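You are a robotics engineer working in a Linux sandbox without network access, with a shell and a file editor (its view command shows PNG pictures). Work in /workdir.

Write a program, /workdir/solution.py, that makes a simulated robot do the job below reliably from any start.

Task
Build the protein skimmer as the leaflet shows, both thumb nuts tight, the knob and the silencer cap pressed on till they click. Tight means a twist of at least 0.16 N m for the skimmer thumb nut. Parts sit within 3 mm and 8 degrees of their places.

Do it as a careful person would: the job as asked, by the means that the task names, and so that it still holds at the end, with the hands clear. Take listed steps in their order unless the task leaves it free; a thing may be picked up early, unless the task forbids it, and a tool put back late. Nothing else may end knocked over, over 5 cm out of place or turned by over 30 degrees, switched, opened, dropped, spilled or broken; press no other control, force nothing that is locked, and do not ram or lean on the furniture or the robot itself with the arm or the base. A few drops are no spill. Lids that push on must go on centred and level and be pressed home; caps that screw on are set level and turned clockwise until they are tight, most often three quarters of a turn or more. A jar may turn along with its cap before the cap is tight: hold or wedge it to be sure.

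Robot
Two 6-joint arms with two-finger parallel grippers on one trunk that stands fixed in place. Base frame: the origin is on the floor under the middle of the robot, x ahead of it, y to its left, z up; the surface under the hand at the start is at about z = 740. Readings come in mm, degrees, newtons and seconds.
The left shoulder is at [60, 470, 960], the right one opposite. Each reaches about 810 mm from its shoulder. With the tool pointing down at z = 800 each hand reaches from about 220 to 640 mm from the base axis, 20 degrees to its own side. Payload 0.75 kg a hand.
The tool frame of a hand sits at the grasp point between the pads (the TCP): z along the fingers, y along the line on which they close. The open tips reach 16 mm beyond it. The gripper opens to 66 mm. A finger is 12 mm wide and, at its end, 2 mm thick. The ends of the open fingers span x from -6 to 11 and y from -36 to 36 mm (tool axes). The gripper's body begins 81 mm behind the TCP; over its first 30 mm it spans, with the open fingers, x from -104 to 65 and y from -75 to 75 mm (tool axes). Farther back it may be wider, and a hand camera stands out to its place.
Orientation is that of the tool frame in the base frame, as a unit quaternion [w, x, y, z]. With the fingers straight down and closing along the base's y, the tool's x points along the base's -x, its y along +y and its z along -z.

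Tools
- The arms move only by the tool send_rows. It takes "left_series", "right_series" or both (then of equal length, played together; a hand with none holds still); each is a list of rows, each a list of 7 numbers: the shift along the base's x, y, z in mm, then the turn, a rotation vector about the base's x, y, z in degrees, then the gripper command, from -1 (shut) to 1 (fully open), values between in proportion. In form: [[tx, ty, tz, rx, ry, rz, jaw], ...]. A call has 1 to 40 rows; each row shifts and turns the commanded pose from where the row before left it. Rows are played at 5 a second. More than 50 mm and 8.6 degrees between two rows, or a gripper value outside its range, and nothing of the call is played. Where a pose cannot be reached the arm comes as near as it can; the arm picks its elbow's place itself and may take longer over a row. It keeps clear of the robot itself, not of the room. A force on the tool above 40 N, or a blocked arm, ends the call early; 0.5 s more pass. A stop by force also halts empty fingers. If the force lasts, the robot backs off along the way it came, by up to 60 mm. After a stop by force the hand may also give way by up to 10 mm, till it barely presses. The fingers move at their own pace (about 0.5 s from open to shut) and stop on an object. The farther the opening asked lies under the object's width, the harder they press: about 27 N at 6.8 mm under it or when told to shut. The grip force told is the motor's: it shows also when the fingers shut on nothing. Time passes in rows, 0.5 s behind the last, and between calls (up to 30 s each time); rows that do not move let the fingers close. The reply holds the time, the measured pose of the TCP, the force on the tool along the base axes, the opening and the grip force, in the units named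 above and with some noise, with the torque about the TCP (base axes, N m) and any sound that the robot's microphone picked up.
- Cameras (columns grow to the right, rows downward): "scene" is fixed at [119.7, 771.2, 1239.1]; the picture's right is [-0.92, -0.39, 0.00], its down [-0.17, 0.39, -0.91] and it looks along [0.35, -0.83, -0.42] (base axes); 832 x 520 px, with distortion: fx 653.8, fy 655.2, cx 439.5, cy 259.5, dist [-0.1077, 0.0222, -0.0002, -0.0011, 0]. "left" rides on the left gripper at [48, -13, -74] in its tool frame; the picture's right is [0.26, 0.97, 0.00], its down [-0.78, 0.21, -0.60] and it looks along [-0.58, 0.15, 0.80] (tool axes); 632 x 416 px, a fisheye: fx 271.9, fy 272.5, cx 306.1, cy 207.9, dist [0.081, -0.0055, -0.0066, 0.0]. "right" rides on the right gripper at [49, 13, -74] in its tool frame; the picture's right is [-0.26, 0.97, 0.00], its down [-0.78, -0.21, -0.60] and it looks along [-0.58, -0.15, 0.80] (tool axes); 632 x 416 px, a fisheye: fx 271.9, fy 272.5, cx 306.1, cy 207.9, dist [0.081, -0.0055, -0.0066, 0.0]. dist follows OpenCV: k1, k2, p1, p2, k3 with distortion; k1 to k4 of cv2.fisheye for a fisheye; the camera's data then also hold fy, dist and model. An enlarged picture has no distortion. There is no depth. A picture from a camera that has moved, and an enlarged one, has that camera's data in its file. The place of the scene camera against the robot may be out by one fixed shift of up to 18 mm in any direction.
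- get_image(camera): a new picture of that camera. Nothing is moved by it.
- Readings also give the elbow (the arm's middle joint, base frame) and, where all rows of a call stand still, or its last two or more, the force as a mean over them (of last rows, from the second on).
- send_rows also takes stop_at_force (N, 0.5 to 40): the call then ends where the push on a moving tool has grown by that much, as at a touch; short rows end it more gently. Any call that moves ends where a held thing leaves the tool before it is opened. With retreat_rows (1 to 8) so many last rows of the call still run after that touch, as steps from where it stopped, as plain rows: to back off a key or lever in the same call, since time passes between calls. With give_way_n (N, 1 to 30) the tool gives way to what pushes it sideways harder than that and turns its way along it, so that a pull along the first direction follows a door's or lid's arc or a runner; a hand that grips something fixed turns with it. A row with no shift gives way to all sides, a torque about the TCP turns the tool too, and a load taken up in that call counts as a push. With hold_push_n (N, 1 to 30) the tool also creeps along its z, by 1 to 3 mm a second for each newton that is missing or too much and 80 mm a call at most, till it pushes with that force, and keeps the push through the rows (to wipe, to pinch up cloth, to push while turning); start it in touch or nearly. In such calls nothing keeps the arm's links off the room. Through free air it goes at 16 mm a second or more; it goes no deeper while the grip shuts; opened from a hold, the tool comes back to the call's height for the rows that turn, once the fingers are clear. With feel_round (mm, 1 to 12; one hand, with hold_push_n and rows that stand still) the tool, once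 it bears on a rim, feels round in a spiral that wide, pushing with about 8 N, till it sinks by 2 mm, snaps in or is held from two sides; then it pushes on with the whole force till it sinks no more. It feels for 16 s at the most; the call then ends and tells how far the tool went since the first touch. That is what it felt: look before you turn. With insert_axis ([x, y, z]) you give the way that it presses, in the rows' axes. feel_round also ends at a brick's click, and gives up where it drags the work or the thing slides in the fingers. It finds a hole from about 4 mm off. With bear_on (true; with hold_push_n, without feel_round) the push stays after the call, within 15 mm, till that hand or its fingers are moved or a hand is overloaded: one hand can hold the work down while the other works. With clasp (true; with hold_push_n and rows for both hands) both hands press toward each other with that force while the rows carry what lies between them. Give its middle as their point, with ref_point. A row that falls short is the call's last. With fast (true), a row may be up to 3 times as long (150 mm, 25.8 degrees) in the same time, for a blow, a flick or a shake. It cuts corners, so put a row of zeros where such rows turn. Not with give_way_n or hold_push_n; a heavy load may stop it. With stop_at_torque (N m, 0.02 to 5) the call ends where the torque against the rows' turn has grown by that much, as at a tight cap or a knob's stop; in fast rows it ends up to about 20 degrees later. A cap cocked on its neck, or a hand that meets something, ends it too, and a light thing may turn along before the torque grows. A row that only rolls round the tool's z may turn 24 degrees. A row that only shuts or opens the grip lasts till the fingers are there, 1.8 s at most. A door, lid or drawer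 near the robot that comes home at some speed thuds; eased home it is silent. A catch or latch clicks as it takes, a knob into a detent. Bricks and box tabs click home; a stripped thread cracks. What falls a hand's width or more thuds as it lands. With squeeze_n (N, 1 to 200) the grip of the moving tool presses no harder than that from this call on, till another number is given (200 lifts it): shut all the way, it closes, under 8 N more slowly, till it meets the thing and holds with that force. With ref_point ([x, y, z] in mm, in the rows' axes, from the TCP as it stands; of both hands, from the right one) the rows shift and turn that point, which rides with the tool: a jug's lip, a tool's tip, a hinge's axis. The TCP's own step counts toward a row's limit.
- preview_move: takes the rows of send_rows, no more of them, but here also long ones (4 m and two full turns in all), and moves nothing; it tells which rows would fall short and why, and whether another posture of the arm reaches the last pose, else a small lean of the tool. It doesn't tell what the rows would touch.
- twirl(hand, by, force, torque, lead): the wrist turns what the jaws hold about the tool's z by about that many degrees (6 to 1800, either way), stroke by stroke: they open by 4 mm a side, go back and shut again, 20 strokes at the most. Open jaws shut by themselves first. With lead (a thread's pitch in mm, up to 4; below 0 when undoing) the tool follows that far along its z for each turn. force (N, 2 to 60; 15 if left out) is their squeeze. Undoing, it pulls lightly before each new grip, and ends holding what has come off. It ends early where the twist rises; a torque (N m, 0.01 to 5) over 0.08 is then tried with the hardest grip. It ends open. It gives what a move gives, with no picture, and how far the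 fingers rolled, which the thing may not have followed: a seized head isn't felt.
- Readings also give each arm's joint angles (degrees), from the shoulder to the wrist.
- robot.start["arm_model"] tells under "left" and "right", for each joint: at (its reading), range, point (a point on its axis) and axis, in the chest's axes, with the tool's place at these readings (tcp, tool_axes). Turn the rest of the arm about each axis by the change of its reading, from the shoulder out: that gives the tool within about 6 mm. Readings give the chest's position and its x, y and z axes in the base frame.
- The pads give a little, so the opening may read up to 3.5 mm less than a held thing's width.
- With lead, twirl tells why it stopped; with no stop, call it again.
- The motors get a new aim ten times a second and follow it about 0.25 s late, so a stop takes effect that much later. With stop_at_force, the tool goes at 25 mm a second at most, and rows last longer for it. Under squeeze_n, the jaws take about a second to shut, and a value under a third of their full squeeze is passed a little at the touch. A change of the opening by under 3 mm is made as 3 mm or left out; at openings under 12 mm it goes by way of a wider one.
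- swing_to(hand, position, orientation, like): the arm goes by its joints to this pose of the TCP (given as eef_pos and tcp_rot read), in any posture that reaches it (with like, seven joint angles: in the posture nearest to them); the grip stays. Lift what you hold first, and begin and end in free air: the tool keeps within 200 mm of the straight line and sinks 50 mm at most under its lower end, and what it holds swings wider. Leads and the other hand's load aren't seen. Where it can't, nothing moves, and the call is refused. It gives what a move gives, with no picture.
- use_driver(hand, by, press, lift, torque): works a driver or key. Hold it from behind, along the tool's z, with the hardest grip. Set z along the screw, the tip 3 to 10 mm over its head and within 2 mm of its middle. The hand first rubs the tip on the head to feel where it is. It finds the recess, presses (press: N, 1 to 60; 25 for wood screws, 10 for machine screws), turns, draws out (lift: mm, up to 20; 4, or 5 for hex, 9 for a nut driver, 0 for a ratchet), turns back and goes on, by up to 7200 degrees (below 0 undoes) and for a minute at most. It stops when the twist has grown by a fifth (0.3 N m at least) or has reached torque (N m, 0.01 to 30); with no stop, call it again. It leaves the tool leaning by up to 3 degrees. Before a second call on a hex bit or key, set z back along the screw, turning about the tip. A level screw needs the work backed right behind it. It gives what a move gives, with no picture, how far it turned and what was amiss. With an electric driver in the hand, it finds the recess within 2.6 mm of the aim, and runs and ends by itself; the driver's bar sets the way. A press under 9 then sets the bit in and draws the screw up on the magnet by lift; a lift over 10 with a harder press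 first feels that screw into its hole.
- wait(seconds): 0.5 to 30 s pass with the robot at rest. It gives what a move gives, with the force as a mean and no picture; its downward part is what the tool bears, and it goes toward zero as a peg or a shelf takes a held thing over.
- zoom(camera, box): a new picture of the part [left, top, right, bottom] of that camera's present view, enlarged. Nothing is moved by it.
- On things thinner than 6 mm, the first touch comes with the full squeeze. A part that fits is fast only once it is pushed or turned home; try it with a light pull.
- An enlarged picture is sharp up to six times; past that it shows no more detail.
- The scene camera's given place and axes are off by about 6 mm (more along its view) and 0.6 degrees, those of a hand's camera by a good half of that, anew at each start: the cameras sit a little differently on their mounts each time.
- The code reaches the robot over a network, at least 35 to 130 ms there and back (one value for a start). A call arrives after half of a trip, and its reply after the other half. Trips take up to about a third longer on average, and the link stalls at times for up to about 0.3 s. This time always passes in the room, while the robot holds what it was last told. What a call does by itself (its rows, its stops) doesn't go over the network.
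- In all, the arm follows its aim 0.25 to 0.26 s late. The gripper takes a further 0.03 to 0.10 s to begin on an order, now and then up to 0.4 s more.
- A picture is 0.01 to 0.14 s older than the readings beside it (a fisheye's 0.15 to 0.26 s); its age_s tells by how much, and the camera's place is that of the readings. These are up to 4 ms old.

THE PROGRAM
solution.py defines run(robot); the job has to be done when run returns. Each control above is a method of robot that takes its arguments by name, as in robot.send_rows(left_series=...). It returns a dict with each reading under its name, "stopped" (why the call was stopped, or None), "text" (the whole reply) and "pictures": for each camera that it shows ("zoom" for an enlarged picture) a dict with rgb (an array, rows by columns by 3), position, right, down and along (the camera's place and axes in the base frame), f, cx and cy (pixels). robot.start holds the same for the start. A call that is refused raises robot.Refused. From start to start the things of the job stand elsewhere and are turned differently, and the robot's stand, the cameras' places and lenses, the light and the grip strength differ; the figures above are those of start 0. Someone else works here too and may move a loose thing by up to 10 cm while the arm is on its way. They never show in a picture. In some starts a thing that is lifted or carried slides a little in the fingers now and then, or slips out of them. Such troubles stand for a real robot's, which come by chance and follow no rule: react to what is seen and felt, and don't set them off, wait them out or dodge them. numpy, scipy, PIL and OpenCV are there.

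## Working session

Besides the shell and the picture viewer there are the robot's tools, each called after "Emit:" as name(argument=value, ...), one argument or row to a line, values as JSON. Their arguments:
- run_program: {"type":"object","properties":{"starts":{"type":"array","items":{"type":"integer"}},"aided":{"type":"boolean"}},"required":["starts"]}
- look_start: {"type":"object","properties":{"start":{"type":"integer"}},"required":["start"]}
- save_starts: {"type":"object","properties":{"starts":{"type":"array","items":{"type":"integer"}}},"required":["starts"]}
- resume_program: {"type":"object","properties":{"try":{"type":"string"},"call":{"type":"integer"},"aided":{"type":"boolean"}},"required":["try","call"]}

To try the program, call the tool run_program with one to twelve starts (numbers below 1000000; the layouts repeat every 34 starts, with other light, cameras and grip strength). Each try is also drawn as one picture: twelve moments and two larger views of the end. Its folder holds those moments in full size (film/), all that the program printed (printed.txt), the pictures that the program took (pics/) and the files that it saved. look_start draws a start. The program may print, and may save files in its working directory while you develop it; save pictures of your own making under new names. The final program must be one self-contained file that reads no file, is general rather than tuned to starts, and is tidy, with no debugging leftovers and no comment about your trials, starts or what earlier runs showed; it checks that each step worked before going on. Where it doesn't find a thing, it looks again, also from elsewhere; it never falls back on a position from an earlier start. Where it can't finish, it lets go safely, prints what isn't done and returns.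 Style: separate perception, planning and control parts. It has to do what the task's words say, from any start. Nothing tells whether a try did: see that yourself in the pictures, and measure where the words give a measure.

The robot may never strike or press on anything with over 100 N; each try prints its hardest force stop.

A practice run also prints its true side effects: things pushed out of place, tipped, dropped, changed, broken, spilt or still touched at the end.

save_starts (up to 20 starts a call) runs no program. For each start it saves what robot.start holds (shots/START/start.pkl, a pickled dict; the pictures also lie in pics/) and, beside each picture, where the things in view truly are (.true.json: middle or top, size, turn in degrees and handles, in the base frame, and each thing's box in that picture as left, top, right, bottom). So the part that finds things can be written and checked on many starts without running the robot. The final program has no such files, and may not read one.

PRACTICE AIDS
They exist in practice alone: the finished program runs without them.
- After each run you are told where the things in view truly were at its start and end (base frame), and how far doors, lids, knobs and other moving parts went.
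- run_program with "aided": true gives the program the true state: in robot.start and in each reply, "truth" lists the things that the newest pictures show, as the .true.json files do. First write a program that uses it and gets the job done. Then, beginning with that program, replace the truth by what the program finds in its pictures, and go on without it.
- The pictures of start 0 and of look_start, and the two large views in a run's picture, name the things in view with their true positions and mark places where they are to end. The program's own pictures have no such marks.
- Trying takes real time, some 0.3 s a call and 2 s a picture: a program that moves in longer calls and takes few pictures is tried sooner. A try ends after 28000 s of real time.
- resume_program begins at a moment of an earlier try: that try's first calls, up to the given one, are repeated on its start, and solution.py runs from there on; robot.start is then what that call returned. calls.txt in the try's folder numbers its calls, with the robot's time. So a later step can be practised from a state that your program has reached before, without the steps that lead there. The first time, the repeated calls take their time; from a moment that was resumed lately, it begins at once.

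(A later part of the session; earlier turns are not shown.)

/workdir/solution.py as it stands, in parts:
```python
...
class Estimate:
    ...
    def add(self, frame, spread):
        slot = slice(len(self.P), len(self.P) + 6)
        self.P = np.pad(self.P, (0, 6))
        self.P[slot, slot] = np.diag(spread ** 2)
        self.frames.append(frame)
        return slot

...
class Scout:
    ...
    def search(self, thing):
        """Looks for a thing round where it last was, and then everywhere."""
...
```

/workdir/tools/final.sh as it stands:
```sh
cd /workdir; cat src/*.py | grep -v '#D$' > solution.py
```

Emit:
run_program(
  starts=[156,157,158,159,166,167,170,176],
)

```text
start 156: the program ran to its end; ended at 1744 s after 1218 calls; force stops 0; side effects: none; picture: runs/051_start156/film.png
truly, at the start (base frame, mm): skimmer base middle [434.0, 5.0, 812.0], turned -95.0 degrees; large seal middle [330.0, 327.0, 759.0], turned -80.0 degrees; skimmer pump middle [423.0, 448.0, 768.0], turned 6.0 degrees; bubble plate middle [444.0, 221.0, 746.0], turned -81.0 degrees; body tube middle [531.0, 295.0, 795.0], turned 102.0 degrees; cone plate middle [575.0, 104.0, 765.0], turned 97.0 degrees; outlet pipe middle [606.0, -176.0, 823.0], turned -99.0 degrees; air pipe middle [598.0, -225.0, 820.0], turned -99.0 degrees; air silencer middle [466.0, -322.0, 758.0], turned 85.0 degrees; silencer foam middle [480.0, -207.0, 756.0], turned -96.0 degrees; neck tube middle [345.0, -243.0, 772.0], turned 25.0 degrees; small seal middle [344.0, 248.0, 759.0], turned -80.0 degrees; collection cup middle [420.0, -225.0, 770.0], turned -7.0 degrees; cup lid middle [313.0, -122.0, 753.0], turned 96.0 degrees; skimmer thumb nut middle [601.0, -77.0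, 748.0], turned 86.0 degrees; skimmer thumb nut middle [328.0, 56.0, 748.0], turned -82.0 degrees
truly, at the end (base frame, mm): skimmer base middle [334.0, 39.0, 812.0], turned -92.0 degrees; large seal middle [324.0, 39.0, 754.0], turned -52.0 degrees; skimmer pump middle [325.0, 39.0, 780.0], turned -110.0 degrees; bubble plate middle [325.0, 39.0, 798.0], turned -134.0 degrees; body tube middle [325.0, 39.0, 812.0], turned 60.0 degrees; cone plate middle [338.0, 39.0, 892.0], turned -92.0 degrees; outlet pipe middle [369.0, -8.0, 827.0], turned -63.0 degrees; air pipe middle [372.0, 83.0, 824.0], turned -57.0 degrees; air silencer middle [372.0, 83.0, 903.0], turned -177.0 degrees; neck tube middle [325.0, 40.0, 935.0], turned 105.0 degrees; small seal middle [324.0, 40.0, 920.0], turned -94.0 degrees; collection cup middle [325.0, 40.0, 952.0], turned 66.0 degrees; cup lid middle [325.0, 39.0, 989.0], turned 44.0 degrees; skimmer thumb nut middle [322.0, -27.0, 884.0], turned -33.0 degrees; skimmer thumb nut middle [326.0, 105.0, 884.0], turned -83.0 degrees; silencer cap middle [372.0, 83.0, 925.0], turned -51.0 degrees
The skimmer is built.

start 157: the program ran to its end; ended at 1812 s after 1274 calls; force stops 0; side effects: none; picture: runs/051_start157/film.png
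truly, at the start (base frame, mm): skimmer base middle [462.0, -97.0, 812.0], turned -89.0 degrees; large seal middle [314.0, 193.0, 759.0], turned -96.0 degrees; skimmer pump middle [411.0, 125.0, 768.0], turned -85.0 degrees; bubble plate middle [352.0, 317.0, 746.0], turned -17.0 degrees; body tube middle [457.0, 304.0, 795.0], turned -160.0 degrees; cone plate middle [532.0, 134.0, 765.0], turned -114.0 degrees; outlet pipe middle [590.0, -291.0, 823.0], turned -82.0 degrees; air pipe middle [596.0, -340.0, 820.0], turned -82.0 degrees; air silencer middle [346.0, -94.0, 758.0], turned -132.0 degrees; silencer foam middle [393.0, -466.0, 756.0], turned -19.0 degrees; neck tube middle [322.0, -388.0, 772.0], turned -26.0 degrees; small seal middle [306.0, 113.0, 759.0], turned -96.0 degrees; collection cup middle [305.0, -292.0, 770.0], turned -164.0 degrees; cup lid middle [423.0, -345.0, 753.0], turned 61.0 degrees; skimmer thumb nut middle [345.0, -26.0, 748.0], turned 70.0 degrees; skimmer thumb nut middle [368.0, -193.0, 748.0], turned -169.0 degrees
truly, at the end (base frame, mm): skimmer base middle [319.0, -36.0, 812.0], turned -91.0 degrees; large seal middle [309.0, -36.0, 754.0], turned -108.0 degrees; skimmer pump middle [309.0, -35.0, 780.0], turned -113.0 degrees; bubble plate middle [310.0, -35.0, 798.0], turned -134.0 degrees; body tube middle [309.0, -35.0, 812.0], turned 163.0 degrees; cone plate middle [323.0, -37.0, 892.0], turned -91.0 degrees; outlet pipe middle [354.0, -83.0, 827.0], turned -57.0 degrees; air pipe middle [357.0, 9.0, 825.0], turned -41.0 degrees; air silencer middle [358.0, 7.0, 903.0], turned -131.0 degrees; silencer foam middle [359.0, 7.0, 917.0], turned 128.0 degrees; neck tube middle [309.0, -37.0, 935.0], turned 18.0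 degrees; small seal middle [310.0, -37.0, 920.0], turned -96.0 degrees; collection cup middle [310.0, -37.0, 952.0], turned 155.0 degrees; cup lid middle [310.0, -37.0, 989.0], turned 46.0 degrees; skimmer thumb nut middle [310.0, 30.0, 884.0], turned 129.0 degrees; skimmer thumb nut middle [307.0, -102.0, 884.0], turned -160.0 degrees
the first nut is not where it was; looking again
The skimmer is built.

start 158: the program ran to its end; ended at 1757 s after 1248 calls; force stops 0; side effects: none; picture: runs/051_start158/film.png
truly, at the start (base frame, mm): skimmer base middle [491.0, -26.0, 812.0], turned 84.0 degrees; large seal middle [334.0, 227.0, 759.0], turned -99.0 degrees; skimmer pump middle [363.0, -44.0, 768.0], turned 113.0 degrees; bubble plate middle [451.0, 222.0, 746.0], turned -71.0 degrees; body tube middle [471.0, 336.0, 795.0], turned 173.0 degrees; cone plate middle [570.0, 194.0, 765.0], turned -77.0 degrees; outlet pipe middle [586.0, -206.0, 823.0], turned -65.0 degrees; air pipe middle [607.0, -252.0, 820.0], turned -65.0 degrees; air silencer middle [619.0, -105.0, 758.0], turned -113.0 degrees; silencer foam middle [308.0, -311.0, 756.0], turned -73.0 degrees; neck tube middle [473.0, -423.0, 772.0], turned 78.0 degrees; small seal middle [322.0, 148.0, 759.0], turned -99.0 degrees; collection cup middle [481.0, -280.0, 770.0], turned -36.0 degrees; cup lid middle [371.0, -242.0, 753.0], turned -72.0 degrees; skimmer thumb nut middle [354.0, 75.0, 748.0], turned -42.0 degrees; skimmer thumb nut middle [304.0, -19.0, 748.0], turned -22.0 degrees
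truly, at the end (base frame, mm): skimmer base middle [318.0, 2.0, 812.0], turned 90.0 degrees; large seal middle [328.0, 3.0, 754.0], turned -101.0 degrees; skimmer pump middle [328.0, 2.0, 780.0], turned 128.0 degrees; bubble plate middle [328.0, 3.0, 798.0], turned -85.0 degrees; body tube middle [328.0, 3.0, 812.0], turned 83.0 degrees; cone plate middle [315.0, 3.0, 892.0], turned 90.0 degrees; outlet pipe middle [281.0, 48.0, 827.0], turned -30.0 degrees; air pipe middle [283.0, -43.0, 825.0], turned 21.0 degrees; air silencer middle [284.0, -43.0, 903.0], turned -77.0 degrees; silencer foam middle [285.0, -43.0, 917.0], turned -38.0 degrees; neck tube middle [328.0, 4.0, 935.0], turned 134.0 degrees; small seal middle [328.0, 4.0, 920.0], turned -72.0 degrees; collection cup middle [328.0, 4.0, 952.0], turned 3.0 degrees; cup lid middle [328.0, 4.0, 989.0], turned -1.0 degrees; skimmer thumb nut middle [328.0, 69.0, 884.0], turned 80.0 degrees; skimmer thumb nut middle [329.0, -63.0, 884.0], turned -78.0 degrees
the cone plate is not where it was; looking again
The skimmer is built.

start 159: the program ran to its end; ended at 1771 s after 1262 calls; force stops 0; side effects: none; picture: runs/051_start159/film.png
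truly, at the start (base frame, mm): skimmer base middle [512.0, 63.0, 812.0], turned -89.0 degrees; large seal middle [343.0, 185.0, 759.0], turned -99.0 degrees; skimmer pump middle [414.0, 324.0, 768.0], turned -125.0 degrees; bubble plate middle [627.0, 96.0, 746.0], turned -155.0 degrees; body tube middle [455.0, 418.0, 795.0], turned -158.0 degrees; cone plate middle [593.0, 335.0, 765.0], turned -88.0 degrees; outlet pipe middle [615.0, -174.0, 823.0], turned -69.0 degrees; air pipe middle [634.0, -221.0, 820.0], turned -69.0 degrees; air silencer middle [448.0, -149.0, 758.0], turned 94.0 degrees; silencer foam middle [458.0, 188.0, 756.0], turned 106.0 degrees; neck tube middle [348.0, -322.0, 772.0], turned 7.0 degrees; small seal middle [330.0, 106.0, 759.0], turned -99.0 degrees; collection cup middle [436.0, -233.0, 770.0], turned -22.0 degrees; cup lid middle [315.0, -185.0, 753.0], turned 124.0 degrees; skimmer thumb nut middle [384.0, -83.0, 748.0], turned 95.0 degrees; skimmer thumb nut middle [459.0, -94.0, 748.0], turned -126.0 degrees
truly, at the end (base frame, mm): skimmer base middle [327.0, -42.0, 812.0], turned -92.0 degrees; large seal middle [317.0, -41.0, 754.0], turned -101.0 degrees; skimmer pump middle [316.0, -41.0, 780.0], turned 149.0 degrees; bubble plate middle [316.0, -42.0, 798.0], turned -145.0 degrees; body tube middle [317.0, -42.0, 812.0], turned 151.0 degrees; cone plate middle [330.0, -42.0, 892.0], turned -91.0 degrees; outlet pipe middle [362.0, -90.0, 827.0], turned -55.0 degrees; air pipe middle [364.0, 3.0, 824.0], turned -47.0 degrees; air silencer middle [363.0, 3.0, 903.0], turned 52.0 degrees; silencer foam middle [363.0, 4.0, 917.0], turned 101.0 degrees; neck tube middle [317.0, -43.0, 935.0], turned 61.0 degrees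; small seal middle [317.0, -43.0, 920.0], turned -124.0 degrees; collection cup middle [316.0, -43.0, 952.0], turned 7.0 degrees; cup lid middle [316.0, -43.0, 989.0], turned 168.0 degrees; skimmer thumb nut middle [318.0, 24.0, 884.0], turned 167.0 degrees; skimmer thumb nut middle [315.0, -108.0, 884.0], turned -118.0 degrees
the fingers met something at the outlet pipe; looking again
The skimmer is built.

start 166: the program ran to its end; ended at 1760 s after 1205 calls; force stops 0; side effects: none; picture: runs/051_start166/film.png
truly, at the start (base frame, mm): skimmer base middle [457.0, 2.0, 812.0], turned -76.0 degrees; large seal middle [326.0, 280.0, 759.0], turned -82.0 degrees; skimmer pump middle [358.0, 411.0, 768.0], turned -30.0 degrees; bubble plate middle [593.0, 12.0, 746.0], turned 50.0 degrees; body tube middle [552.0, 449.0, 795.0], turned -86.0 degrees; cone plate middle [583.0, 273.0, 765.0], turned -88.0 degrees; outlet pipe middle [577.0, -164.0, 823.0], turned -88.0 degrees; air pipe middle [579.0, -214.0, 820.0], turned -88.0 degrees; air silencer middle [551.0, -284.0, 766.0], turned 26.0 degrees; silencer foam middle [440.0, 218.0, 756.0], turned -178.0 degrees; neck tube middle [393.0, -194.0, 772.0], turned -77.0 degrees; small seal middle [337.0, 201.0, 759.0], turned -82.0 degrees; collection cup middle [305.0, -219.0, 770.0], turned 0.0 degrees; cup lid middle [410.0, -386.0, 753.0], turned 101.0 degrees; skimmer thumb nut middle [432.0, 305.0, 748.0], turned 178.0 degrees; skimmer thumb nut middle [342.0, 53.0, 748.0], turned -70.0 degrees
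truly, at the end (base frame, mm): skimmer base middle [322.0, 20.0, 812.0], turned -91.0 degrees; large seal middle [312.0, 20.0, 754.0], turned -50.0 degrees; skimmer pump middle [312.0, 19.0, 780.0], turned -15.0 degrees; bubble plate middle [313.0, 19.0, 798.0], turned 91.0 degrees; body tube middle [312.0, 19.0, 812.0], turned -148.0 degrees; cone plate middle [326.0, 20.0, 892.0], turned -91.0 degrees; outlet pipe middle [357.0, -27.0, 827.0], turned -62.0 degrees; air pipe middle [359.0, 65.0, 824.0], turned -55.0 degrees; air silencer middle [359.0, 64.0, 903.0], turned 92.0 degrees; silencer foam middle [360.0, 65.0, 917.0], turned 169.0 degrees; neck tube middle [312.0, 19.0, 935.0], turned -70.0 degrees; small seal middle [312.0, 19.0, 920.0], turned -50.0 degrees; collection cup middle [311.0, 19.0, 952.0], turned -41.0 degrees; cup lid middle [311.0, 19.0, 989.0], turned -139.0 degrees; skimmer thumb nut middle [314.0, 86.0, 884.0], turned 168.0 degrees; skimmer thumb nut middle [311.0, -46.0, 884.0], turned -128.0 degrees
The skimmer is built.

start 167: the program ran to its end; ended at 1739 s after 1249 calls; force stops 0; side effects: none; picture: runs/051_start167/film.png
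truly, at the start (base frame, mm): skimmer base middle [489.0, -36.0, 812.0], turned -103.0 degrees; large seal middle [481.0, 237.0, 759.0], turned -96.0 degrees; skimmer pump middle [672.0, 64.0, 768.0], turned -1.0 degrees; bubble plate middle [353.0, -93.0, 746.0], turned 121.0 degrees; body tube middle [597.0, 409.0, 795.0], turned -141.0 degrees; cone plate middle [617.0, 206.0, 765.0], turned 92.0 degrees; outlet pipe middle [667.0, -181.0, 823.0], turned -97.0 degrees; air pipe middle [661.0, -230.0, 820.0], turned -97.0 degrees; air silencer middle [571.0, -235.0, 758.0], turned 174.0 degrees; silencer foam middle [421.0, -192.0, 756.0], turned -147.0 degrees; neck tube middle [722.0, -361.0, 772.0], turned 82.0 degrees; small seal middle [473.0, 158.0, 759.0], turned -96.0 degrees; collection cup middle [479.0, -338.0, 770.0], turned -88.0 degrees; cup lid middle [393.0, -325.0, 753.0], turned 2.0 degrees; skimmer thumb nut middle [349.0, -2.0, 748.0], turned -7.0 degrees; skimmer thumb nut middle [636.0, -46.0, 748.0], turned -140.0 degrees
truly, at the end (base frame, mm): skimmer base middle [377.0, 3.0, 812.0], turned -90.0 degrees; large seal middle [367.0, 3.0, 754.0], turned -101.0 degrees; skimmer pump middle [367.0, 2.0, 780.0], turned 35.0 degrees; bubble plate middle [367.0, 3.0, 798.0], turned 148.0 degrees; body tube middle [366.0, 2.0, 812.0], turned 167.0 degrees; cone plate middle [380.0, 3.0, 892.0], turned -91.0 degrees; outlet pipe middle [413.0, -44.0, 827.0], turned -85.0 degrees; air pipe middle [413.0, 48.0, 825.0], turned -59.0 degrees; air silencer middle [413.0, 47.0, 903.0], turned -143.0 degrees; silencer foam middle [412.0, 46.0, 917.0], turned -84.0 degrees; neck tube middle [367.0, 2.0, 935.0], turned 127.0 degrees; small seal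 middle [367.0, 3.0, 920.0], turned -113.0 degrees; collection cup middle [367.0, 1.0, 952.0], turned -23.0 degrees; cup lid middle [367.0, 1.0, 989.0], turned 103.0 degrees; skimmer thumb nut middle [367.0, 69.0, 884.0], turned 7.0 degrees; skimmer thumb nut middle [366.0, -63.0, 884.0], turned 39.0 degrees
The skimmer is built.

start 170: the program ran to its end; ended at 1758 s after 1208 calls; force stops 0; side effects: none; picture: runs/051_start170/film.png
truly, at the start (base frame, mm): skimmer base middle [492.0, -105.0, 812.0], turned -7.0 degrees; large seal middle [345.0, 172.0, 759.0], turned -68.0 degrees; skimmer pump middle [518.0, 64.0, 768.0], turned -173.0 degrees; bubble plate middle [331.0, -136.0, 746.0], turned -123.0 degrees; body tube middle [400.0, 340.0, 795.0], turned 173.0 degrees; cone plate middle [554.0, 265.0, 765.0], turned -27.0 degrees; outlet pipe middle [648.0, -250.0, 823.0], turned -93.0 degrees; air pipe middle [646.0, -300.0, 820.0], turned -93.0 degrees; air silencer middle [535.0, -296.0, 758.0], turned -121.0 degrees; silencer foam middle [533.0, -372.0, 756.0], turned -167.0 degrees; neck tube middle [427.0, -430.0, 772.0], turned -23.0 degrees; small seal middle [376.0, 98.0, 759.0], turned -68.0 degrees; collection cup middle [356.0, -437.0, 770.0], turned 93.0 degrees; cup lid middle [434.0, -344.0, 753.0], turned 103.0 degrees; skimmer thumb nut middle [451.0, 13.0, 748.0], turned -155.0 degrees; skimmer thumb nut middle [295.0, -250.0, 748.0], turned -5.0 degrees
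truly, at the end (base frame, mm): skimmer base middle [316.0, -63.0, 812.0], turned -89.0 degrees; large seal middle [306.0, -63.0, 754.0], turned -99.0 degrees; skimmer pump middle [306.0, -63.0, 780.0], turned 159.0 degrees; bubble plate middle [306.0, -63.0, 798.0], turned -112.0 degrees; body tube middle [306.0, -64.0, 812.0], turned 149.0 degrees; cone plate middle [319.0, -63.0, 892.0], turned -89.0 degrees; outlet pipe middle [353.0, -108.0, 827.0], turned -61.0 degrees; air pipe middle [351.0, -16.0, 825.0], turned -66.0 degrees; air silencer middle [351.0, -16.0, 903.0], turned -46.0 degrees; neck tube middle [307.0, -64.0, 935.0], turned 34.0 degrees; small seal middle [307.0, -65.0, 920.0], turned -121.0 degrees; collection cup middle [307.0, -65.0, 952.0], turned 150.0 degrees; cup lid middle [307.0, -65.0, 989.0], turned 144.0 degrees; skimmer thumb nut middle [304.0, 3.0, 884.0], turned -110.0 degrees; skimmer thumb nut middle [308.0, -129.0, 884.0], turned -57.0 degrees; level knob middle [353.0, -108.0, 899.0], turned -161.0 degrees
The skimmer is built.

start 176: the program ran to its end; ended at 1724 s after 1196 calls; force stops 1, the hardest at 40 N; side effects: none; picture: runs/051_start176/film.png
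truly, at the start (base frame, mm): skimmer base middle [372.0, -61.0, 812.0], turned -68.0 degrees; large seal middle [354.0, 299.0, 759.0], turned -96.0 degrees; skimmer pump middle [317.0, 420.0, 768.0], turned -59.0 degrees; bubble plate middle [525.0, 90.0, 746.0], turned -126.0 degrees; body tube middle [490.0, 464.0, 795.0], turned 129.0 degrees; cone plate middle [497.0, 286.0, 765.0], turned -1.0 degrees; outlet pipe middle [576.0, -150.0, 823.0], turned -94.0 degrees; air pipe middle [573.0, -200.0, 820.0], turned -94.0 degrees; air silencer middle [306.0, -300.0, 758.0], turned 125.0 degrees; silencer foam middle [319.0, -203.0, 756.0], turned 174.0 degrees; neck tube middle [498.0, -85.0, 772.0], turned -25.0 degrees; small seal middle [345.0, 220.0, 759.0], turned -96.0 degrees; collection cup middle [676.0, -315.0, 770.0], turned -58.0 degrees; cup lid middle [396.0, -238.0, 753.0], turned 63.0 degrees; skimmer thumb nut middle [587.0, 14.0, 748.0], turned 19.0 degrees; skimmer thumb nut middle [324.0, 88.0, 748.0], turned 56.0 degrees
truly, at the end (base frame, mm): skimmer base middle [308.0, 0.0, 812.0], turned -90.0 degrees; large seal middle [298.0, 0.0, 754.0], turned -49.0 degrees; skimmer pump middle [297.0, -1.0, 780.0], turned 142.0 degrees; bubble plate middle [298.0, 0.0, 798.0], turned -147.0 degrees; body tube middle [297.0, 0.0, 812.0], turned 68.0 degrees; cone plate middle [310.0, 0.0, 892.0], turned -90.0 degrees; outlet pipe middle [343.0, -46.0, 827.0], turned -65.0 degrees; air pipe middle [344.0, 46.0, 825.0], turned -54.0 degrees; air silencer middle [344.0, 48.0, 903.0], turned -125.0 degrees; silencer foam middle [344.0, 49.0, 917.0], turned -114.0 degrees; neck tube middle [297.0, 0.0, 935.0], turned -6.0 degrees; small seal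 middle [297.0, 0.0, 920.0], turned -80.0 degrees; collection cup middle [298.0, -1.0, 952.0], turned -7.0 degrees; cup lid middle [298.0, -1.0, 989.0], turned 74.0 degrees; skimmer thumb nut middle [297.0, -66.0, 884.0], turned 87.0 degrees; skimmer thumb nut middle [298.0, 66.0, 884.0], turned 92.0 degrees
the cone plate is not where it was; looking again
The skimmer is built.
```

```bash
cd /workdir; sh tools/final.sh; grep -hE "twist|tight|TIGHT" runs/05[01]_*/dbg.txt | grep -v TEXT | cut -c1-120 | head -34; sed -n 1,330p solution.py
```

```text
513 760|   twists [0.33 0.43] 23.6
664 1033|   twists [0.21 0.4 ] 23.0
531 792|   twists [0.09 0.37 0.42] 23.4
668 1075|   twists [0.35 0.16 0.3 ] 23.0
507 749|   twists [0.21 0.32] 23.8
652 1024|   twists [0.26 0.19] 23.2
528 779|   twists [0.15 0.33 0.38] 23.3
677 1075|   twists [0.11 0.31 0.37] 23.5
479 705|   twists [0.45 0.25] 23.8
641 1011|   twists [0.39 0.41] 23.8
523 784|   twists [0.4 0.4] 23.7
651 1064|   twists [0.38 0.38] 23.7
506 720|   twists [0.38 0.51] 23.1
650 998|   twists [0.47 0.45] 23.6
485 728|   twists [0.36 0.34] 23.6
620 1001|   twists [0.04 0.38 0.27] 23.7
472 712|   twists [0.35 0.04 0.43] 23.1
629 1026|   twists [0.12 0.42 0.36] 23.4
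520 781|   twists [0.31 0.17 0.55] 23.2
649 1065|   twists [0.38 0.36] 24.0
539 804|   twists [0.28 0.15 0.41] 23.1
690 1087|   twists [0.32 0.38] 23.7
516 755|   twists [0.16 0.39 0.47] 23.2
663 1040|   twists [0.31 0.12 0.46] 23.2
479 724|   twists [0.36 0.14 0.4 ] 23.2
615 1004|   twists [0.33 0.35] 23.6
514 751|   twists [0.34 0.54] 23.1
687 1056|   twists [0.29 0.45] 23.0
524 795|   twists [0.17 0.15 0.43 0.2 ] 24.0
649 1067|   twists [0.35 0.24] 23.8
516 771|   twists [0.35 0.19] 23.7
658 1056|   twists [0.42 0.41] 23.5
import contextlib
import functools
import itertools
import math
from typing import NamedTuple

import cv2
import numpy as np
from scipy.spatial import ConvexHull, cKDTree

# ======================================================================
# Geometry and kinematics
# ======================================================================

EX, _, EZ = np.eye(3)
DEG = math.pi / 180


def unit(v):
    v = np.asarray(v, float)
    return v / np.maximum(np.linalg.norm(v, axis=-1, keepdims=True), 1e-12)


def norm(v):
    return float(np.linalg.norm(v))


def rot(vector):
    """Rotation matrix of a rotation vector in radians."""
    return cv2.Rodrigues(np.asarray(vector, float).reshape(3, 1))[0]


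def rotvec(matrix):
    skew = np.array([matrix[2, 1] - matrix[1, 2], matrix[0, 2] - matrix[2, 0], matrix[1, 0] - matrix[0, 1]]) / 2
    sine, cosine = norm(skew), (np.trace(matrix) - 1) / 2
    if cosine < -0.9:
        return cv2.Rodrigues(np.ascontiguousarray(matrix))[0].ravel()
    return skew if sine < 1e-9 else skew * (math.atan2(sine, cosine) / sine)


def rot_y(a):
    c, s = math.cos(a), math.sin(a)
    return np.array([[c, 0, s], [0, 1, 0], [-s, 0, c]])


def rot_z(a):
    c, s = math.cos(a), math.sin(a)
    return np.array([[c, -s, 0], [s, c, 0], [0, 0, 1]])


def pose(position=(0, 0, 0), rotation=None):
    T = np.eye(4)
    T[:3, 3] = position
    if rotation is not None:
        T[:3, :3] = rotation
    return T


def inv(T):
    return pose(-T[:3, :3].T @ T[:3, 3], T[:3, :3].T)


def apply(T, points):
    return np.asarray(points, float) @ T[:3, :3].T + T[:3, 3]


def shifted(T, by):
    return pose(T[:3, 3] + by, T[:3, :3])


def raised(T, by):
    return shifted(T, EZ * by)


def spun(T, angle):
    """The pose turned about its own z."""
    return pose(T[:3, 3], T[:3, :3] @ rot_z(angle))


def nudged(T, twist):
    """The pose shifted by twist[:3] and turned about its own origin by twist[3:], in the outer axes."""
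    return pose(T[:3, 3] + twist[:3], rot(twist[3:]) @ T[:3, :3])


def twist_between(A, B):
    return np.concatenate([B[:3, 3] - A[:3, 3], rotvec(B[:3, :3] @ A[:3, :3].T)])


def turn_onto(a, b):
    """The least rotation that takes direction a to direction b."""
    axis = np.cross(a, b)
    return rot(unit(axis) * math.atan2(norm(axis), np.dot(a, b)))


def angle_between(a, b):
    return math.atan2(norm(np.cross(a, b)), np.dot(a, b))


def wrap(angle):
    return (angle + math.pi) % (2 * math.pi) - math.pi


def yaw_of(T):
    return math.atan2(T[1, 0], T[0, 0])


def tilt_of(T):
    return angle_between(T[:3, 2], EZ)


def toppled(T):
    """Whether a part at a pose has fallen over."""
    return tilt_of(T) > 50 * DEG


def from_quaternion(q):
    q = unit(q)
    return rot(unit(q[1:]) * 2 * math.atan2(norm(q[1:]), q[0]))


def to_quaternion(R):
    v = rotvec(R)
    return [math.cos(norm(v) / 2), *(unit(v) * math.sin(norm(v) / 2))]


def tool_axes(azimuth, lean=0.0, roll=0.0):
    """The fingers point down, leaning toward the azimuth; with no roll the hand's camera is underneath."""
    return rot_z(azimuth) @ rot_y(math.pi - lean) @ rot_z(roll)


# An arm's joints are waist, shoulder, elbow, forearm roll, wrist pitch and wrist roll; its origin is the shoulder.
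UPPER_ARM, FOREARM, HAND = np.array([59.55, 0.0, 300.0]), 300.0, 199.75
JOINT_LOW, JOINT_HIGH = np.radians([-168, -99, 26, -135, 14, -164]), np.radians([168, 69.3, 170, 135, 118, 164])
JOINT_ENDS = np.radians([174, 70.1, 177, 172, 125, 174])


def chain(q):
    """Points on the joints' axes, the axes, and the tool's pose."""
    R1 = rot_z(q[0])
    elbow = R1 @ rot_y(q[1]) @ UPPER_ARM
    R3 = R1 @ rot_y(q[1] + q[2])
    wrist = elbow + R3[:, 2] * FOREARM
    R4 = R3 @ rot_z(q[3])
    R6 = R4 @ rot_y(q[4]) @ rot_z(q[5])
    points = np.array([np.zeros(3), np.zeros(3), elbow, wrist, wrist, wrist])
    axes = np.array([EZ, R1[:, 1], R1[:, 1], R3[:, 2], R4[:, 1], R6[:, 2]])
    return points, axes, pose(wrist + R6[:, 2] * HAND, R6)


def forward(q):
    return chain(q)[2]


def jacobian(q):
    points, axes, T = chain(q)
    return np.vstack([np.cross(axes, T[:3, 3] - points).T, axes.T])


def inverse(T, limits=True):
    """Joint angles with the elbow up and the wrist bent downward, or None."""
    w = T[:3, 3] - T[:3, 2] * HAND
    out, span, upper = math.hypot(w[0], w[1]), norm(w), norm(UPPER_ARM)
    cosine = (span ** 2 - upper ** 2 - FOREARM ** 2) / (2 * upper * FOREARM)
    if abs(cosine) >= 1:
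        return None
    bend, crank = math.acos(cosine), math.atan2(UPPER_ARM[0], UPPER_ARM[2])
    q0 = math.atan2(w[1], w[0])
    q1 = math.atan2(out, w[2]) - math.atan2(FOREARM * math.sin(bend), upper + FOREARM * cosine) - crank
    q2 = bend + crank
    W = (rot_z(q0) @ rot_y(q1 + q2)).T @ T[:3, :3]
    q = np.array([q0, q1, q2, math.atan2(W[1, 2], W[0, 2]), math.acos(min(1.0, max(-1.0, W[2, 2]))),
                  math.atan2(W[2, 1], -W[2, 0])])
    if limits and (np.any(q < JOINT_LOW) or np.any(q > JOINT_HIGH)):
        return None
    return q


def weight_torques(q):
    """The torques of the arm's own weight at its joints, in N m."""
    points, axes, T = chain(q)
    hand = 0.8 * 100 * T[:3, 2]
    forearm = hand + 1.17 * (points[3] - points[2])
    arm = forearm + 2.09 * points[2]
    return 0.00981 * (np.cross([arm, arm, forearm, hand, hand, hand], -EZ) * axes).sum(1)


# ======================================================================
# Shapes: solids that can be ray-cast and outlined
# ======================================================================

ANY, TABLE, WHITE, RED, BLUE, YELLOW, BLACK, WOOD, GLASS, STEEL, FINGER = range(11)


class Lathe:
    """A solid of revolution about a vertical axis; the (r, z) profile runs with the solid on its left."""

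    def __init__(self, material, profile, at=(0, 0), outlined=True):
        self.material, self.outlined = material, outlined
        self.at = np.array([at[0], at[1], 0.0])
        self.a = np.array(profile, float)
        self.b = np.roll(self.a, -1, axis=0)
        step = unit(self.b - self.a)
        self.normals = np.c_[step[:, 1], -step[:, 0]]
        self.real = self.a[:, 0] + self.b[:, 0] > 0
        self.radius = self.a[:, 0].max()
        self.low = self.at + [-self.radius, -self.radius, self.a[:, 1].min()]
        self.high = self.at + [self.radius, self.radius, self.a[:, 1].max()]

    def cast(self, eye, rays):
        """Distance to the first hit along each ray, and the face that is hit."""
        eye = eye - self.at
        faces = np.flatnonzero(self.real)
        a, span, (nr, nz) = self.a[faces], (self.b - self.a)[faces], self.normals[faces].T
        flat = (rays[:, :2] ** 2).sum(1)[:, None]
        mixed, rise = (rays[:, :2] @ eye[:2])[:, None], rays[:, 2:]
        offset = nr * a[:, 0] + nz * (a[:, 1] - eye[2])
        A = nr ** 2 * flat - (nz * rise) ** 2 + 1e-15
        B = nr ** 2 * mixed + offset * nz * rise
        C = nr ** 2 * (eye[:2] @ eye[:2]) - offset ** 2
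        disc = np.where(nr == 0, 0, B * B - A * C)
        root = np.sqrt(np.maximum(disc, 0))
        best = np.full(A.shape, np.inf)
        for t in ((-B - root) / A, (-B + root) / A):
            dr = np.sqrt(np.maximum(flat * t * t + 2 * mixed * t + eye[:2] @ eye[:2], 0)) - a[:, 0]
            dz = eye[2] + t * rise - a[:, 1]
            along = (dr * span[:, 0] + dz * span[:, 1]) / (span ** 2).sum(1)
            hit = (disc >= 0) & (t > 0) & (along >= 0) & (along <= 1) & (np.abs(dr * nr + dz * nz) < 1e-2)
            best = np.where(hit & (t < best), t, best)
        return best.min(1), faces[best.argmin(1)]

    def outline(self, eye, spacing):
        """Points on corners and silhouettes, their tangents and the faces on their two sides."""
        eye = eye - self.at
        pieces = []
        for i, (a, b, n) in enumerate(zip(self.a, self.b, self.normals)):
            if a[0] > 0:
                count = int(np.clip(2 * math.pi * a[0] / spacing, 8, 240))
                turn = np.arange(count) * (2 * math.pi / count)
                c, s, level = np.cos(turn), np.sin(turn), np.zeros(count)
                pieces.append((np.c_[a[0] * c, a[0] * s, level + a[1]], np.c_[-s, c, level], (i - 1) % len(self.a), i))
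            if self.real[i] and abs(n[0]) > 0.05:
                cosine = (a[0] - n[1] * (eye[2] - a[1]) / n[0]) / max(norm(eye[:2]), 1e-6)
                for side in ((1, -1) if abs(cosine) < 0.98 else ()):
                    turn = math.atan2(eye[1], eye[0]) + side * math.acos(cosine)
                    ends = [np.array([r * math.cos(turn), r * math.sin(turn), z]) for r, z in (a, b)]
                    pieces.append((*dotted(*ends, spacing), i, i))
        return [(points + self.at, *rest) for points, *rest in pieces]

    def distance(self, points):
        """Distance of points from the solid, below zero inside it."""
        p = np.c_[np.hypot(*(points[:, :2] - self.at[:2]).T), points[:, 2]][:, None]
        a, b = self.a[self.real], self.b[self.real]
        along = np.clip(((p - a) * (b - a)).sum(2) / ((b - a) ** 2).sum(1), 0, 1)
        gap = np.linalg.norm(p - a - along[..., None] * (b - a), axis=2).min(1)
        crossing = (a[:, 1] > p[..., 1]) != (b[:, 1] > p[..., 1])
        at_r = a[:, 0] + (p[..., 1] - a[:, 1]) * (b[:, 0] - a[:, 0]) / (b[:, 1] - a[:, 1] + 1e-12)
        return np.where((crossing & (at_r > p[..., 0])).sum(1) % 2 == 1, -gap, gap)

    def surface(self, spacing):
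        """Points on the faces that look outward or up."""
        rings = []
        for a, b, n in zip(self.a, self.b, self.normals):
            for r, z in np.linspace(a, b, int(norm(b - a) / spacing) + 2)[1:] if n.max() > 0.1 else [b]:
                turn = np.linspace(0, 2 * math.pi, int(2 * math.pi * r / spacing) + 1, endpoint=False)
                rings.append(np.c_[r * np.cos(turn), r * np.sin(turn), np.full(len(turn), z)])
        return np.vstack(rings) + self.at


class Block:
    """The convex hull of some corners."""

    def __init__(self, material, corners, outlined=True):
        self.material, self.outlined = material, outlined
        self.corners = corners = np.array(corners, float)
        self.low, self.high = corners.min(0), corners.max(0)
        planes = {}
        for plane in ConvexHull(corners).equations:
            planes.setdefault(tuple(np.flatnonzero(np.abs(corners @ plane[:3] + plane[3]) < 0.03)), plane)
        members = sorted(planes)
        self.planes = np.array([planes[m] for m in members])
        self.edges = [(*corners[sorted(set(a) & set(b))], i, j) for (i, a), (j, b)
                      in itertools.combinations(enumerate(members), 2) if len(set(a) & set(b)) == 2]

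    def cast(self, eye, rays):
        rate = rays @ self.planes[:, :3].T + 1e-15
        t = -(self.planes[:, :3] @ eye + self.planes[:, 3]) / rate
        entering = np.where(rate < 0, t, -np.inf)
        enter, leave = entering.max(1), np.where(rate > 0, t, np.inf).min(1)
        return np.where((enter < leave) & (enter > 0), enter, np.inf), entering.argmax(1)

    def outline(self, eye, spacing):
        return [(*dotted(a, b, spacing), i, j) for a, b, i, j in self.edges]

    def distance(self, points):
        return (points @ self.planes[:, :3].T + self.planes[:, 3]).max(1)

    def surface(self, spacing):
        """Points on the top and the sides of the box round the block."""
        points = lattice(*(np.linspace(a, b, int((b - a) / spacing) + 2) for a, b in zip(self.low, self.high)))
        return points[(points == self.high).any(1) | (points == self.low)[:, :2].any(1)]


def lattice(*axes):
    return np.stack(np.meshgrid(*axes, indexing="ij"), -1).reshape(-1, len(axes))


def dotted(a, b, spacing):
    count = int(min(round(norm(b - a) / spacing), 200))
    return a + (np.arange(count)[:, None] + 0.5) / max(count, 1) * (b - a), np.tile(unit(b - a), (count, 1))


def box(material, xs, ys, zs, outlined=True):
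    return Block(material, list(itertools.product(xs, ys, zs)), outlined)


def rod(material, radius, bottom, top, at=(0, 0), outlined=True):
    return Lathe(material, [(0, bottom), (radius, bottom), (radius, top), (0, top)], at, outlined)


def bounds(solids):
    """The eight corners of the box round some solids."""
    low, high = np.min([s.low for s in solids], 0), np.max([s.high for s in solids], 0)
    return np.array(list(itertools.product(*zip(low, high))))


def surface(solids, spacing):
    return np.vstack([solid.surface(spacing) for solid in solids])


def cast_rays(placed, rays):
```

```bash
cd /workdir; python3 - <<'E'
import ast,re,collections
s=open('solution.py').read(); t=ast.parse(s)
names=collections.Counter(re.findall(r'[A-Za-z_]\w*',s))
defs=set()
for n in ast.walk(t):
    if isinstance(n,(ast.FunctionDef,ast.ClassDef)): defs.add(n.name)
    if isinstance(n,ast.Name) and isinstance(n.ctx,ast.Store): defs.add(n.id)
    if isinstance(n,ast.Attribute) and isinstance(n.ctx,ast.Store): defs.add(n.attr)
    if isinstance(n,ast.arg): defs.add(n.arg)
print('once:',[d for d in defs if names[d]==1])
for f in ast.walk(t):
    if isinstance(f,ast.FunctionDef):
        loads={n.id for n in ast.walk(f) if isinstance(n,ast.Name) and isinstance(n.ctx,ast.Load)}
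        st={n.id for n in ast.walk(f) if isinstance(n,ast.Name) and isinstance(n.ctx,ast.Store)}|{a.arg for a in f.args.args}
        u=st-loads-{'_','self','cls'}
        if u: print(f.name,u)
print([l for l in s.splitlines() if re.search(r'#D|log\(|checkpoint|open\(|truth|pickle|DBG',l)])
print([l.strip() for l in s.splitlines() if '#' in l and '====' not in l])
E
sed -n 330,525p solution.py
```

```text
once: ['__len__']
outline {'eye'}
layer {'sums'}
inside {'landed'}
['    return np.log(colours + 1.0) @ np.array([[-0.5, 0.4], [1.0, 0.0], [-0.5, -0.4]])', '    r, g, b = np.moveaxis(np.log(colours + 0.03), -1, 0)', '        blueness = np.log(image + 0.03) @ np.array([-0.5, -0.5, 1], np.float32)']
['# Geometry and kinematics', "# An arm's joints are waist, shoulder, elbow, forearm roll, wrist pitch and wrist roll; its origin is the shoulder.", '# Shapes: solids that can be ray-cast and outlined', "# The robot's hand and the parts of the kit, in mm; a part's origin is the middle of its underside", '# Perception: pictures, colours and the fit of an outline to a picture', "# Perception: one estimate of the arms' errors, the cameras and all things", '# Perception: cameras', '# Perception: finding things anywhere on the table', '# Control: one soft arm', '# Planning: clearance, ways through the air, grasps and places', '# Control: taking parts, fitting them and pressing them home', '# Control: looking round', '# The job']
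def cast_rays(placed, rays):
    """First opaque hits of rays from the origin among (solids, pose) pairs: distance, material, solid and face."""
    depth = np.full(len(rays), np.inf)
    material, owner, face = (np.full(len(rays), v) for v in (ANY, -1, -1))
    for number, (solids, T) in enumerate(placed):
        eye, local = inv(T)[:3, 3], rays @ T[:3, :3]
        per_unit = 1 / (local + 1e-15)
        for k, solid in enumerate(solids):
            if solid.material == GLASS:
                continue
            t0, t1 = (solid.low - eye) * per_unit, (solid.high - eye) * per_unit
            enter, leave = np.minimum(t0, t1).max(1), np.maximum(t0, t1).min(1)
            near = np.flatnonzero((enter <= leave) & (leave > 0) & (enter < depth))
            if len(near):
                t, f = solid.cast(eye, local[near])
                first = t < depth[near]
                near = near[first]
                depth[near], material[near], owner[near], face[near] = t[first], solid.material, number * 100 + k, f[first]
    return depth, material, owner, face


# ======================================================================
# The robot's hand and the parts of the kit, in mm; a part's origin is the middle of its underside
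# ======================================================================

TABLE_Z = 740.0
PLATFORM_X, PLATFORM_Z = 195.0, 845.0

PADS = np.array([3.55, 0.0, 13.6])
FULL_SQUEEZE = 200
HAND_BODY = [box(FINGER, *span, outlined=False) for span in (
    ((-21, 22), (-75, 75), (-104, -76)), ((-35, 35), (-45, 45), (-104, -91)), ((-35, 35), (-35, 35), (-215, -104)),
    ((-113, -35), (-24, 24), (-140, -98)))]
ARM_LINK = [rod(FINGER, 36, -25, 325, outlined=False)]


def table_top(corners):
    return [Block(TABLE, [(x, y, z) for x, y in corners for z in (TABLE_Z - 30, TABLE_Z)])]


@functools.lru_cache
def hand_camera(sign):
    return [box(FINGER, (22, 48), (-sign * 5, -sign * 22), (-94, -85), False),
            box(FINGER, (43, 68), (-sign * 1, -sign * 28), (-99, -70), False)]


@functools.lru_cache(maxsize=64)
def fingers(width):
    """The two fingers at an opening, in the tool's axes."""
    blade = (((-1.45, 8.55), (0.05, 1.7), 15.6), ((-19.3, 18.15), (4.95, 24.1), -34))
    bulge = (((-19, 18), (5, 24), -33), ((-23, 28), (5.5, 28), -43), ((-27, 31), (5.5, 29), -52),
             ((-27, 28), (5.5, 29), -60))
    root = (((-20, 22), (4, 29), -60), ((-20, 22), (4, 29), -76))
    return [Block(FINGER, [(x, side * (width / 2 + y), z) for xs, ys, z in piece for x in xs for y in ys], piece is blade)
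            for side in (1, -1) for piece in (blade, bulge, root)]


def tube(material, inner, outer, bottom, top):
    return Lathe(material, [(inner, bottom), (outer, bottom), (outer, top), (inner, top)])


def seal(inner, outer, c):
    return Lathe(BLACK, [(inner + c, 0), (outer - c, 0), (outer, c), (outer, 5 - c), (outer - c, 5), (inner + c, 5),
                         (inner, 5 - c), (inner, c)])


SHAPES = {
    "base": [
        Block(WHITE, [(sx * (89.8 - d), sy * (59.8 - d), z) for sx in (1, -1) for sy in (1, -1)
                      for d, z in ((1.9, 0), (0, 1.9), (0, 10.4), (1.6, 12))]),
        *[rod(WHITE, 6, 12, 127, (x, -10)) for x in (-66, 66)],
        *[Lathe(STEEL, [(0, 127), (3, 127), (3, 143), (1.9, 144), (0, 144)], (x, -10)) for x in (-66, 66)],
        Lathe(WHITE, [(20.75, 12), (25.2, 12), (25.2, 21.5), (23.7, 23), (22.25, 23), (20.75, 21.5)], (0, -10)),
        Lathe(BLUE, [(5.45, 12), (10.25, 12), (10.25, 26), (8.25, 26), (5.45, 23)], (-46, 36)),
        Lathe(RED, [(8.55, 12), (13.3, 12), (13.3, 26), (11.4, 26), (8.55, 23)], (46, 36))],
    "seal board": [box(WOOD, (-97, 72), (-35.5, 35.5), (0, 8)), box(WOOD, (-76.5, -4.5), (-8, 8), (8, 17)),
                   box(WOOD, (15, 66.5), (-6, 6), (8, 17))],
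    "pipe stand": [box(WOOD, (-51, 117.5), (-34.5, 34.5), (0, 8)), box(WOOD, (-46, 47), (-22, 22), (8, 40))],
    "pump": [Lathe(BLACK, [(0, 0), (19, 0), (20, 1), (20, 37), (16.4, 40), (5.95, 40), (5.95, 54.5), (4.5, 56), (0, 56)])],
    "large seal": [seal(25.87, 29.13, 0.65)],
    "bubble plate": [Lathe(RED, [(6.5, 0), (23.55, 0), (23.55, 10.5), (22.55, 11.5), (6.5, 11.5)])],
    "body tube": [tube(GLASS, 25.85, 29, 0, 110)],
    "cone plate": [
        box(RED, (-79.9, 79.9), (-35.8, 61.9), (0.1, 7.9)),
        Lathe(WHITE, [(11, 8), (29, 8), (18, 30.5), (18, 50), (15.55, 50), (14.4, 48.8), (14.4, 36), (11, 36)]),
        *[rod(RED, radius, 7, 7.92, at) for radius, at in ((3.75, (66, 0)), (3.75, (-66, 0)), (5.8, (-46, 46)),
                                                           (8.8, (46, 46)))]],
    "thumb nut": [Lathe(WHITE, [(3.4, 0), (8, 0), (8, 6), (12.55, 6), (12.55, 16), (11.5, 17), (3.4, 17)])],
    "air pipe": [Lathe(BLUE, [(2.75, 0), (4, 0), (5, 1), (5, 144), (4, 145), (2.75, 145)])],
    "outlet pipe": [Lathe(WHITE, [(5.5, 0), (7, 0), (8, 1), (8, 149), (7, 150), (5.5, 150)])],
    "silencer": [Lathe(BLUE, [(5.4, 0), (8.9, 0), (8.9, 9.7), (15, 14.2), (15, 16), (18.5, 19.3), (18.5, 27), (15, 27),
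                              (15, 35.6), (11.9, 35.6), (11.9, 16), (0, 16), (0, 12), (5.4, 12)])],
    "knob": [Lathe(BLACK, [(8.3, 0), (14.25, 0), (14.25, 11.3), (13.85, 11.8), (13.85, 15.6), (11.8, 17.7), (0, 17.7),
                           (0, 12), (8.3, 12)])],
    "foam": [Lathe(YELLOW, [(0, 0), (9.8, 0), (11.2, 1.4), (11.2, 30.5), (9.7, 32), (0, 32)])],
    "silencer cap": [Lathe(WHITE, [(15.4, 0), (18.5, 0), (18.5, 24), (16.5, 26), (0, 26), (0, 22), (15.4, 22)])],
    "neck tube": [tube(GLASS, 11.15, 14, 0, 63.6)],
    "small seal": [seal(14.55, 19.05, 0.8)],
    "collection cup": [tube(RED, 14.65, 29.05, 0, 3), tube(GLASS, 26, 29.05, 3, 59.7), tube(GLASS, 14.65, 17.3, 3, 21.7)],
    "cup lid": [Lathe(RED, [(0, 0), (23.2, 0), (25.2, 2), (25.2, 6), (30, 6), (30, 9), (29, 10), (0, 10)]),
                Lathe(WHITE, [(0, 10), (9, 10), (9, 24), (7, 26), (0, 26)])],
}

RIDERS = {"seal board": {"large seal": (-40, 0, 17), "small seal": (40, 0, 17)},
          "pipe stand": {"outlet pipe": (-25, 0, 8), "air pipe": (25, 0, 8)}}


@functools.lru_cache
def cloud(kind):
    return surface(SHAPES[kind], 5.0)


FALLEN_TILTS = {"pump": (90,), "body tube": (90,), "neck tube": (90,), "air pipe": (90,), "outlet pipe": (90,), "foam": (90,),
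                "thumb nut": (90, 180), "knob": (90, 180), "silencer": (64, 180), "silencer cap": (90, 180),
                "collection cup": (90, 180)}


def resting(kind, tilt, spot=(0, 0), yaw=0.0):
    """The pose of a part that rests on the table, tilted by some degrees toward a yaw."""
    R = rot_z(yaw) @ rot_y(tilt * DEG)
    return pose([*spot, TABLE_Z - (cloud(kind) @ R[2]).min() * (tilt > 0)], R)


class Grip(NamedTuple):
    """Where the pads take a part: across its middle, or across its wall at a radius."""
    height: float
    width: float
    wall: float = 0.0
    lift: float = 25.0
    force: float = FULL_SQUEEZE
    centre: tuple = (0, 0)
    ledge: tuple = ()
    weight: float = 0.0


GRIPS = {
    "base": Grip(17, 50.3, centre=(0, -10), weight=4.2), "large seal": Grip(4.3, 3.1, wall=27.6, ledge=(52, 5)),
    "pump": Grip(30, 40), "bubble plate": Grip(7, 47.1), "body tube": Grip(99, 58),
    "cone plate": Grip(41, 36, weight=1.3), "thumb nut": Grip(10, 25.1),
    "air pipe": Grip(136, 10, lift=52), "outlet pipe": Grip(140, 16, lift=52), "silencer": Grip(24, 37, lift=40),
    "knob": Grip(10, 28.3), "foam": Grip(26, 22.4, force=12), "silencer cap": Grip(17, 37), "neck tube": Grip(54, 28),
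    "small seal": Grip(4.3, 4.4, wall=16.8, ledge=(31.4, 5)), "collection cup": Grip(50, 58.1),
    "cup lid": Grip(19, 18, ledge=(40, 10)),
}


class Finish(NamedTuple):
    """How deep and how near the middle a part lies once it has entered, the least and most force that push it home,
    and the depth from which it stays by itself."""
    depth: float
    leeway: float
    forces: tuple = ()
    hold: float = 2.0


FINISHES = {"set": Finish(2.2, 5, (5, 15)), "press": Finish(2.2, 5, (30, 35)), "click": Finish(0.4, 1.9, (30, 35)),
            "slip on": Finish(0.8, 1.5, (20, 30), 0.3), "screw": Finish(0.4, 1.9)}


class Step(NamedTuple):
    """A part goes to a seat in its host's axes; the gates are the heights above the seat at which it must enter."""
    part: str
    host: str
    seat: tuple
    gates: tuple
    finish: str = "set"
    loose_host: bool = False


LEAFLET = [
    Step("large seal", "base", (0, -10, 12), (11,), "slip on"),
    Step("pump", "base", (0, -10, 12), (11,)),
    Step("bubble plate", "pump", (0, 0, 40), (16,)),
    Step("body tube", "base", (0, -10, 17), (47, 6)),
    Step("cone plate", "base", (0, -10, 127), (17,)),
    Step("first nut", "base", (-66, -10, 135), (9,), "screw"),
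    Step("second nut", "base", (66, -10, 135), (9,), "screw"),
    Step("air pipe", "base", (-46, 36, 12), (123, 14), "press"),
    Step("outlet pipe", "base", (46, 36, 12), (123, 14), "press"),
    Step("silencer", "air pipe", (0, 0, 133), (12,)),
    Step("knob", "outlet pipe", (0, 0, 138), (12,), "click"),
    Step("foam", "silencer", (0, 0, 16), (19.6,)),
    Step("silencer cap", "silencer", (0, 0, 27), (21, 8.6), "click"),
    Step("neck tube", "cone plate", (0, 0, 36), (14,)),
    Step("small seal", "neck tube", (0, 0, 14), (49.6,), "slip on", loose_host=True),
    Step("collection cup", "neck tube", (0, 0, 19), (44.6,)),
    Step("cup lid", "collection cup", (0, 0, 53.2), (6.5,), "press"),
]
STUDS = [step.seat for step in LEAFLET if step.finish == "screw"]


# ======================================================================
# Perception: pictures, colours and the fit of an outline to a picture
# ======================================================================

def ramp(value, zero, one):
```

```bash
cd /workdir; cat tools/final.sh; python3 - <<'E'
s=open('src/a_geom.py').read()
doc='''"""Builds the protein skimmer as its leaflet shows, with two soft arms and the cameras on their hands.

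The parts are found by fitting their outlines to pictures, and one estimate holds their poses together with the errors of
the arms. Each part is taken, measured over its seat, felt in, pressed or screwed home, and measured again.
"""
'''
if not s.startswith('"""'): open('src/a_geom.py','w').write(doc+s)
E
sh tools/final.sh; head -9 solution.py; python3 -c "import ast;ast.parse(open('solution.py').read())"; md5sum solution.py; rm -rf exp/src_052; cp -r src exp/src_052; cp solution.py exp/final_052.py
```

```text
cd /workdir; cat src/*.py | grep -v '#D$' > solution.py
"""Builds the protein skimmer as its leaflet shows, with two soft arms and the cameras on their hands.

The parts are found by fitting their outlines to pictures, and one estimate holds their poses together with the errors of
the arms. Each part is taken, measured over its seat, felt in, pressed or screwed home, and measured again.
"""
import contextlib
import functools
import itertools
import math
1f059d5cea29a61e66705027a44af862  solution.py
```

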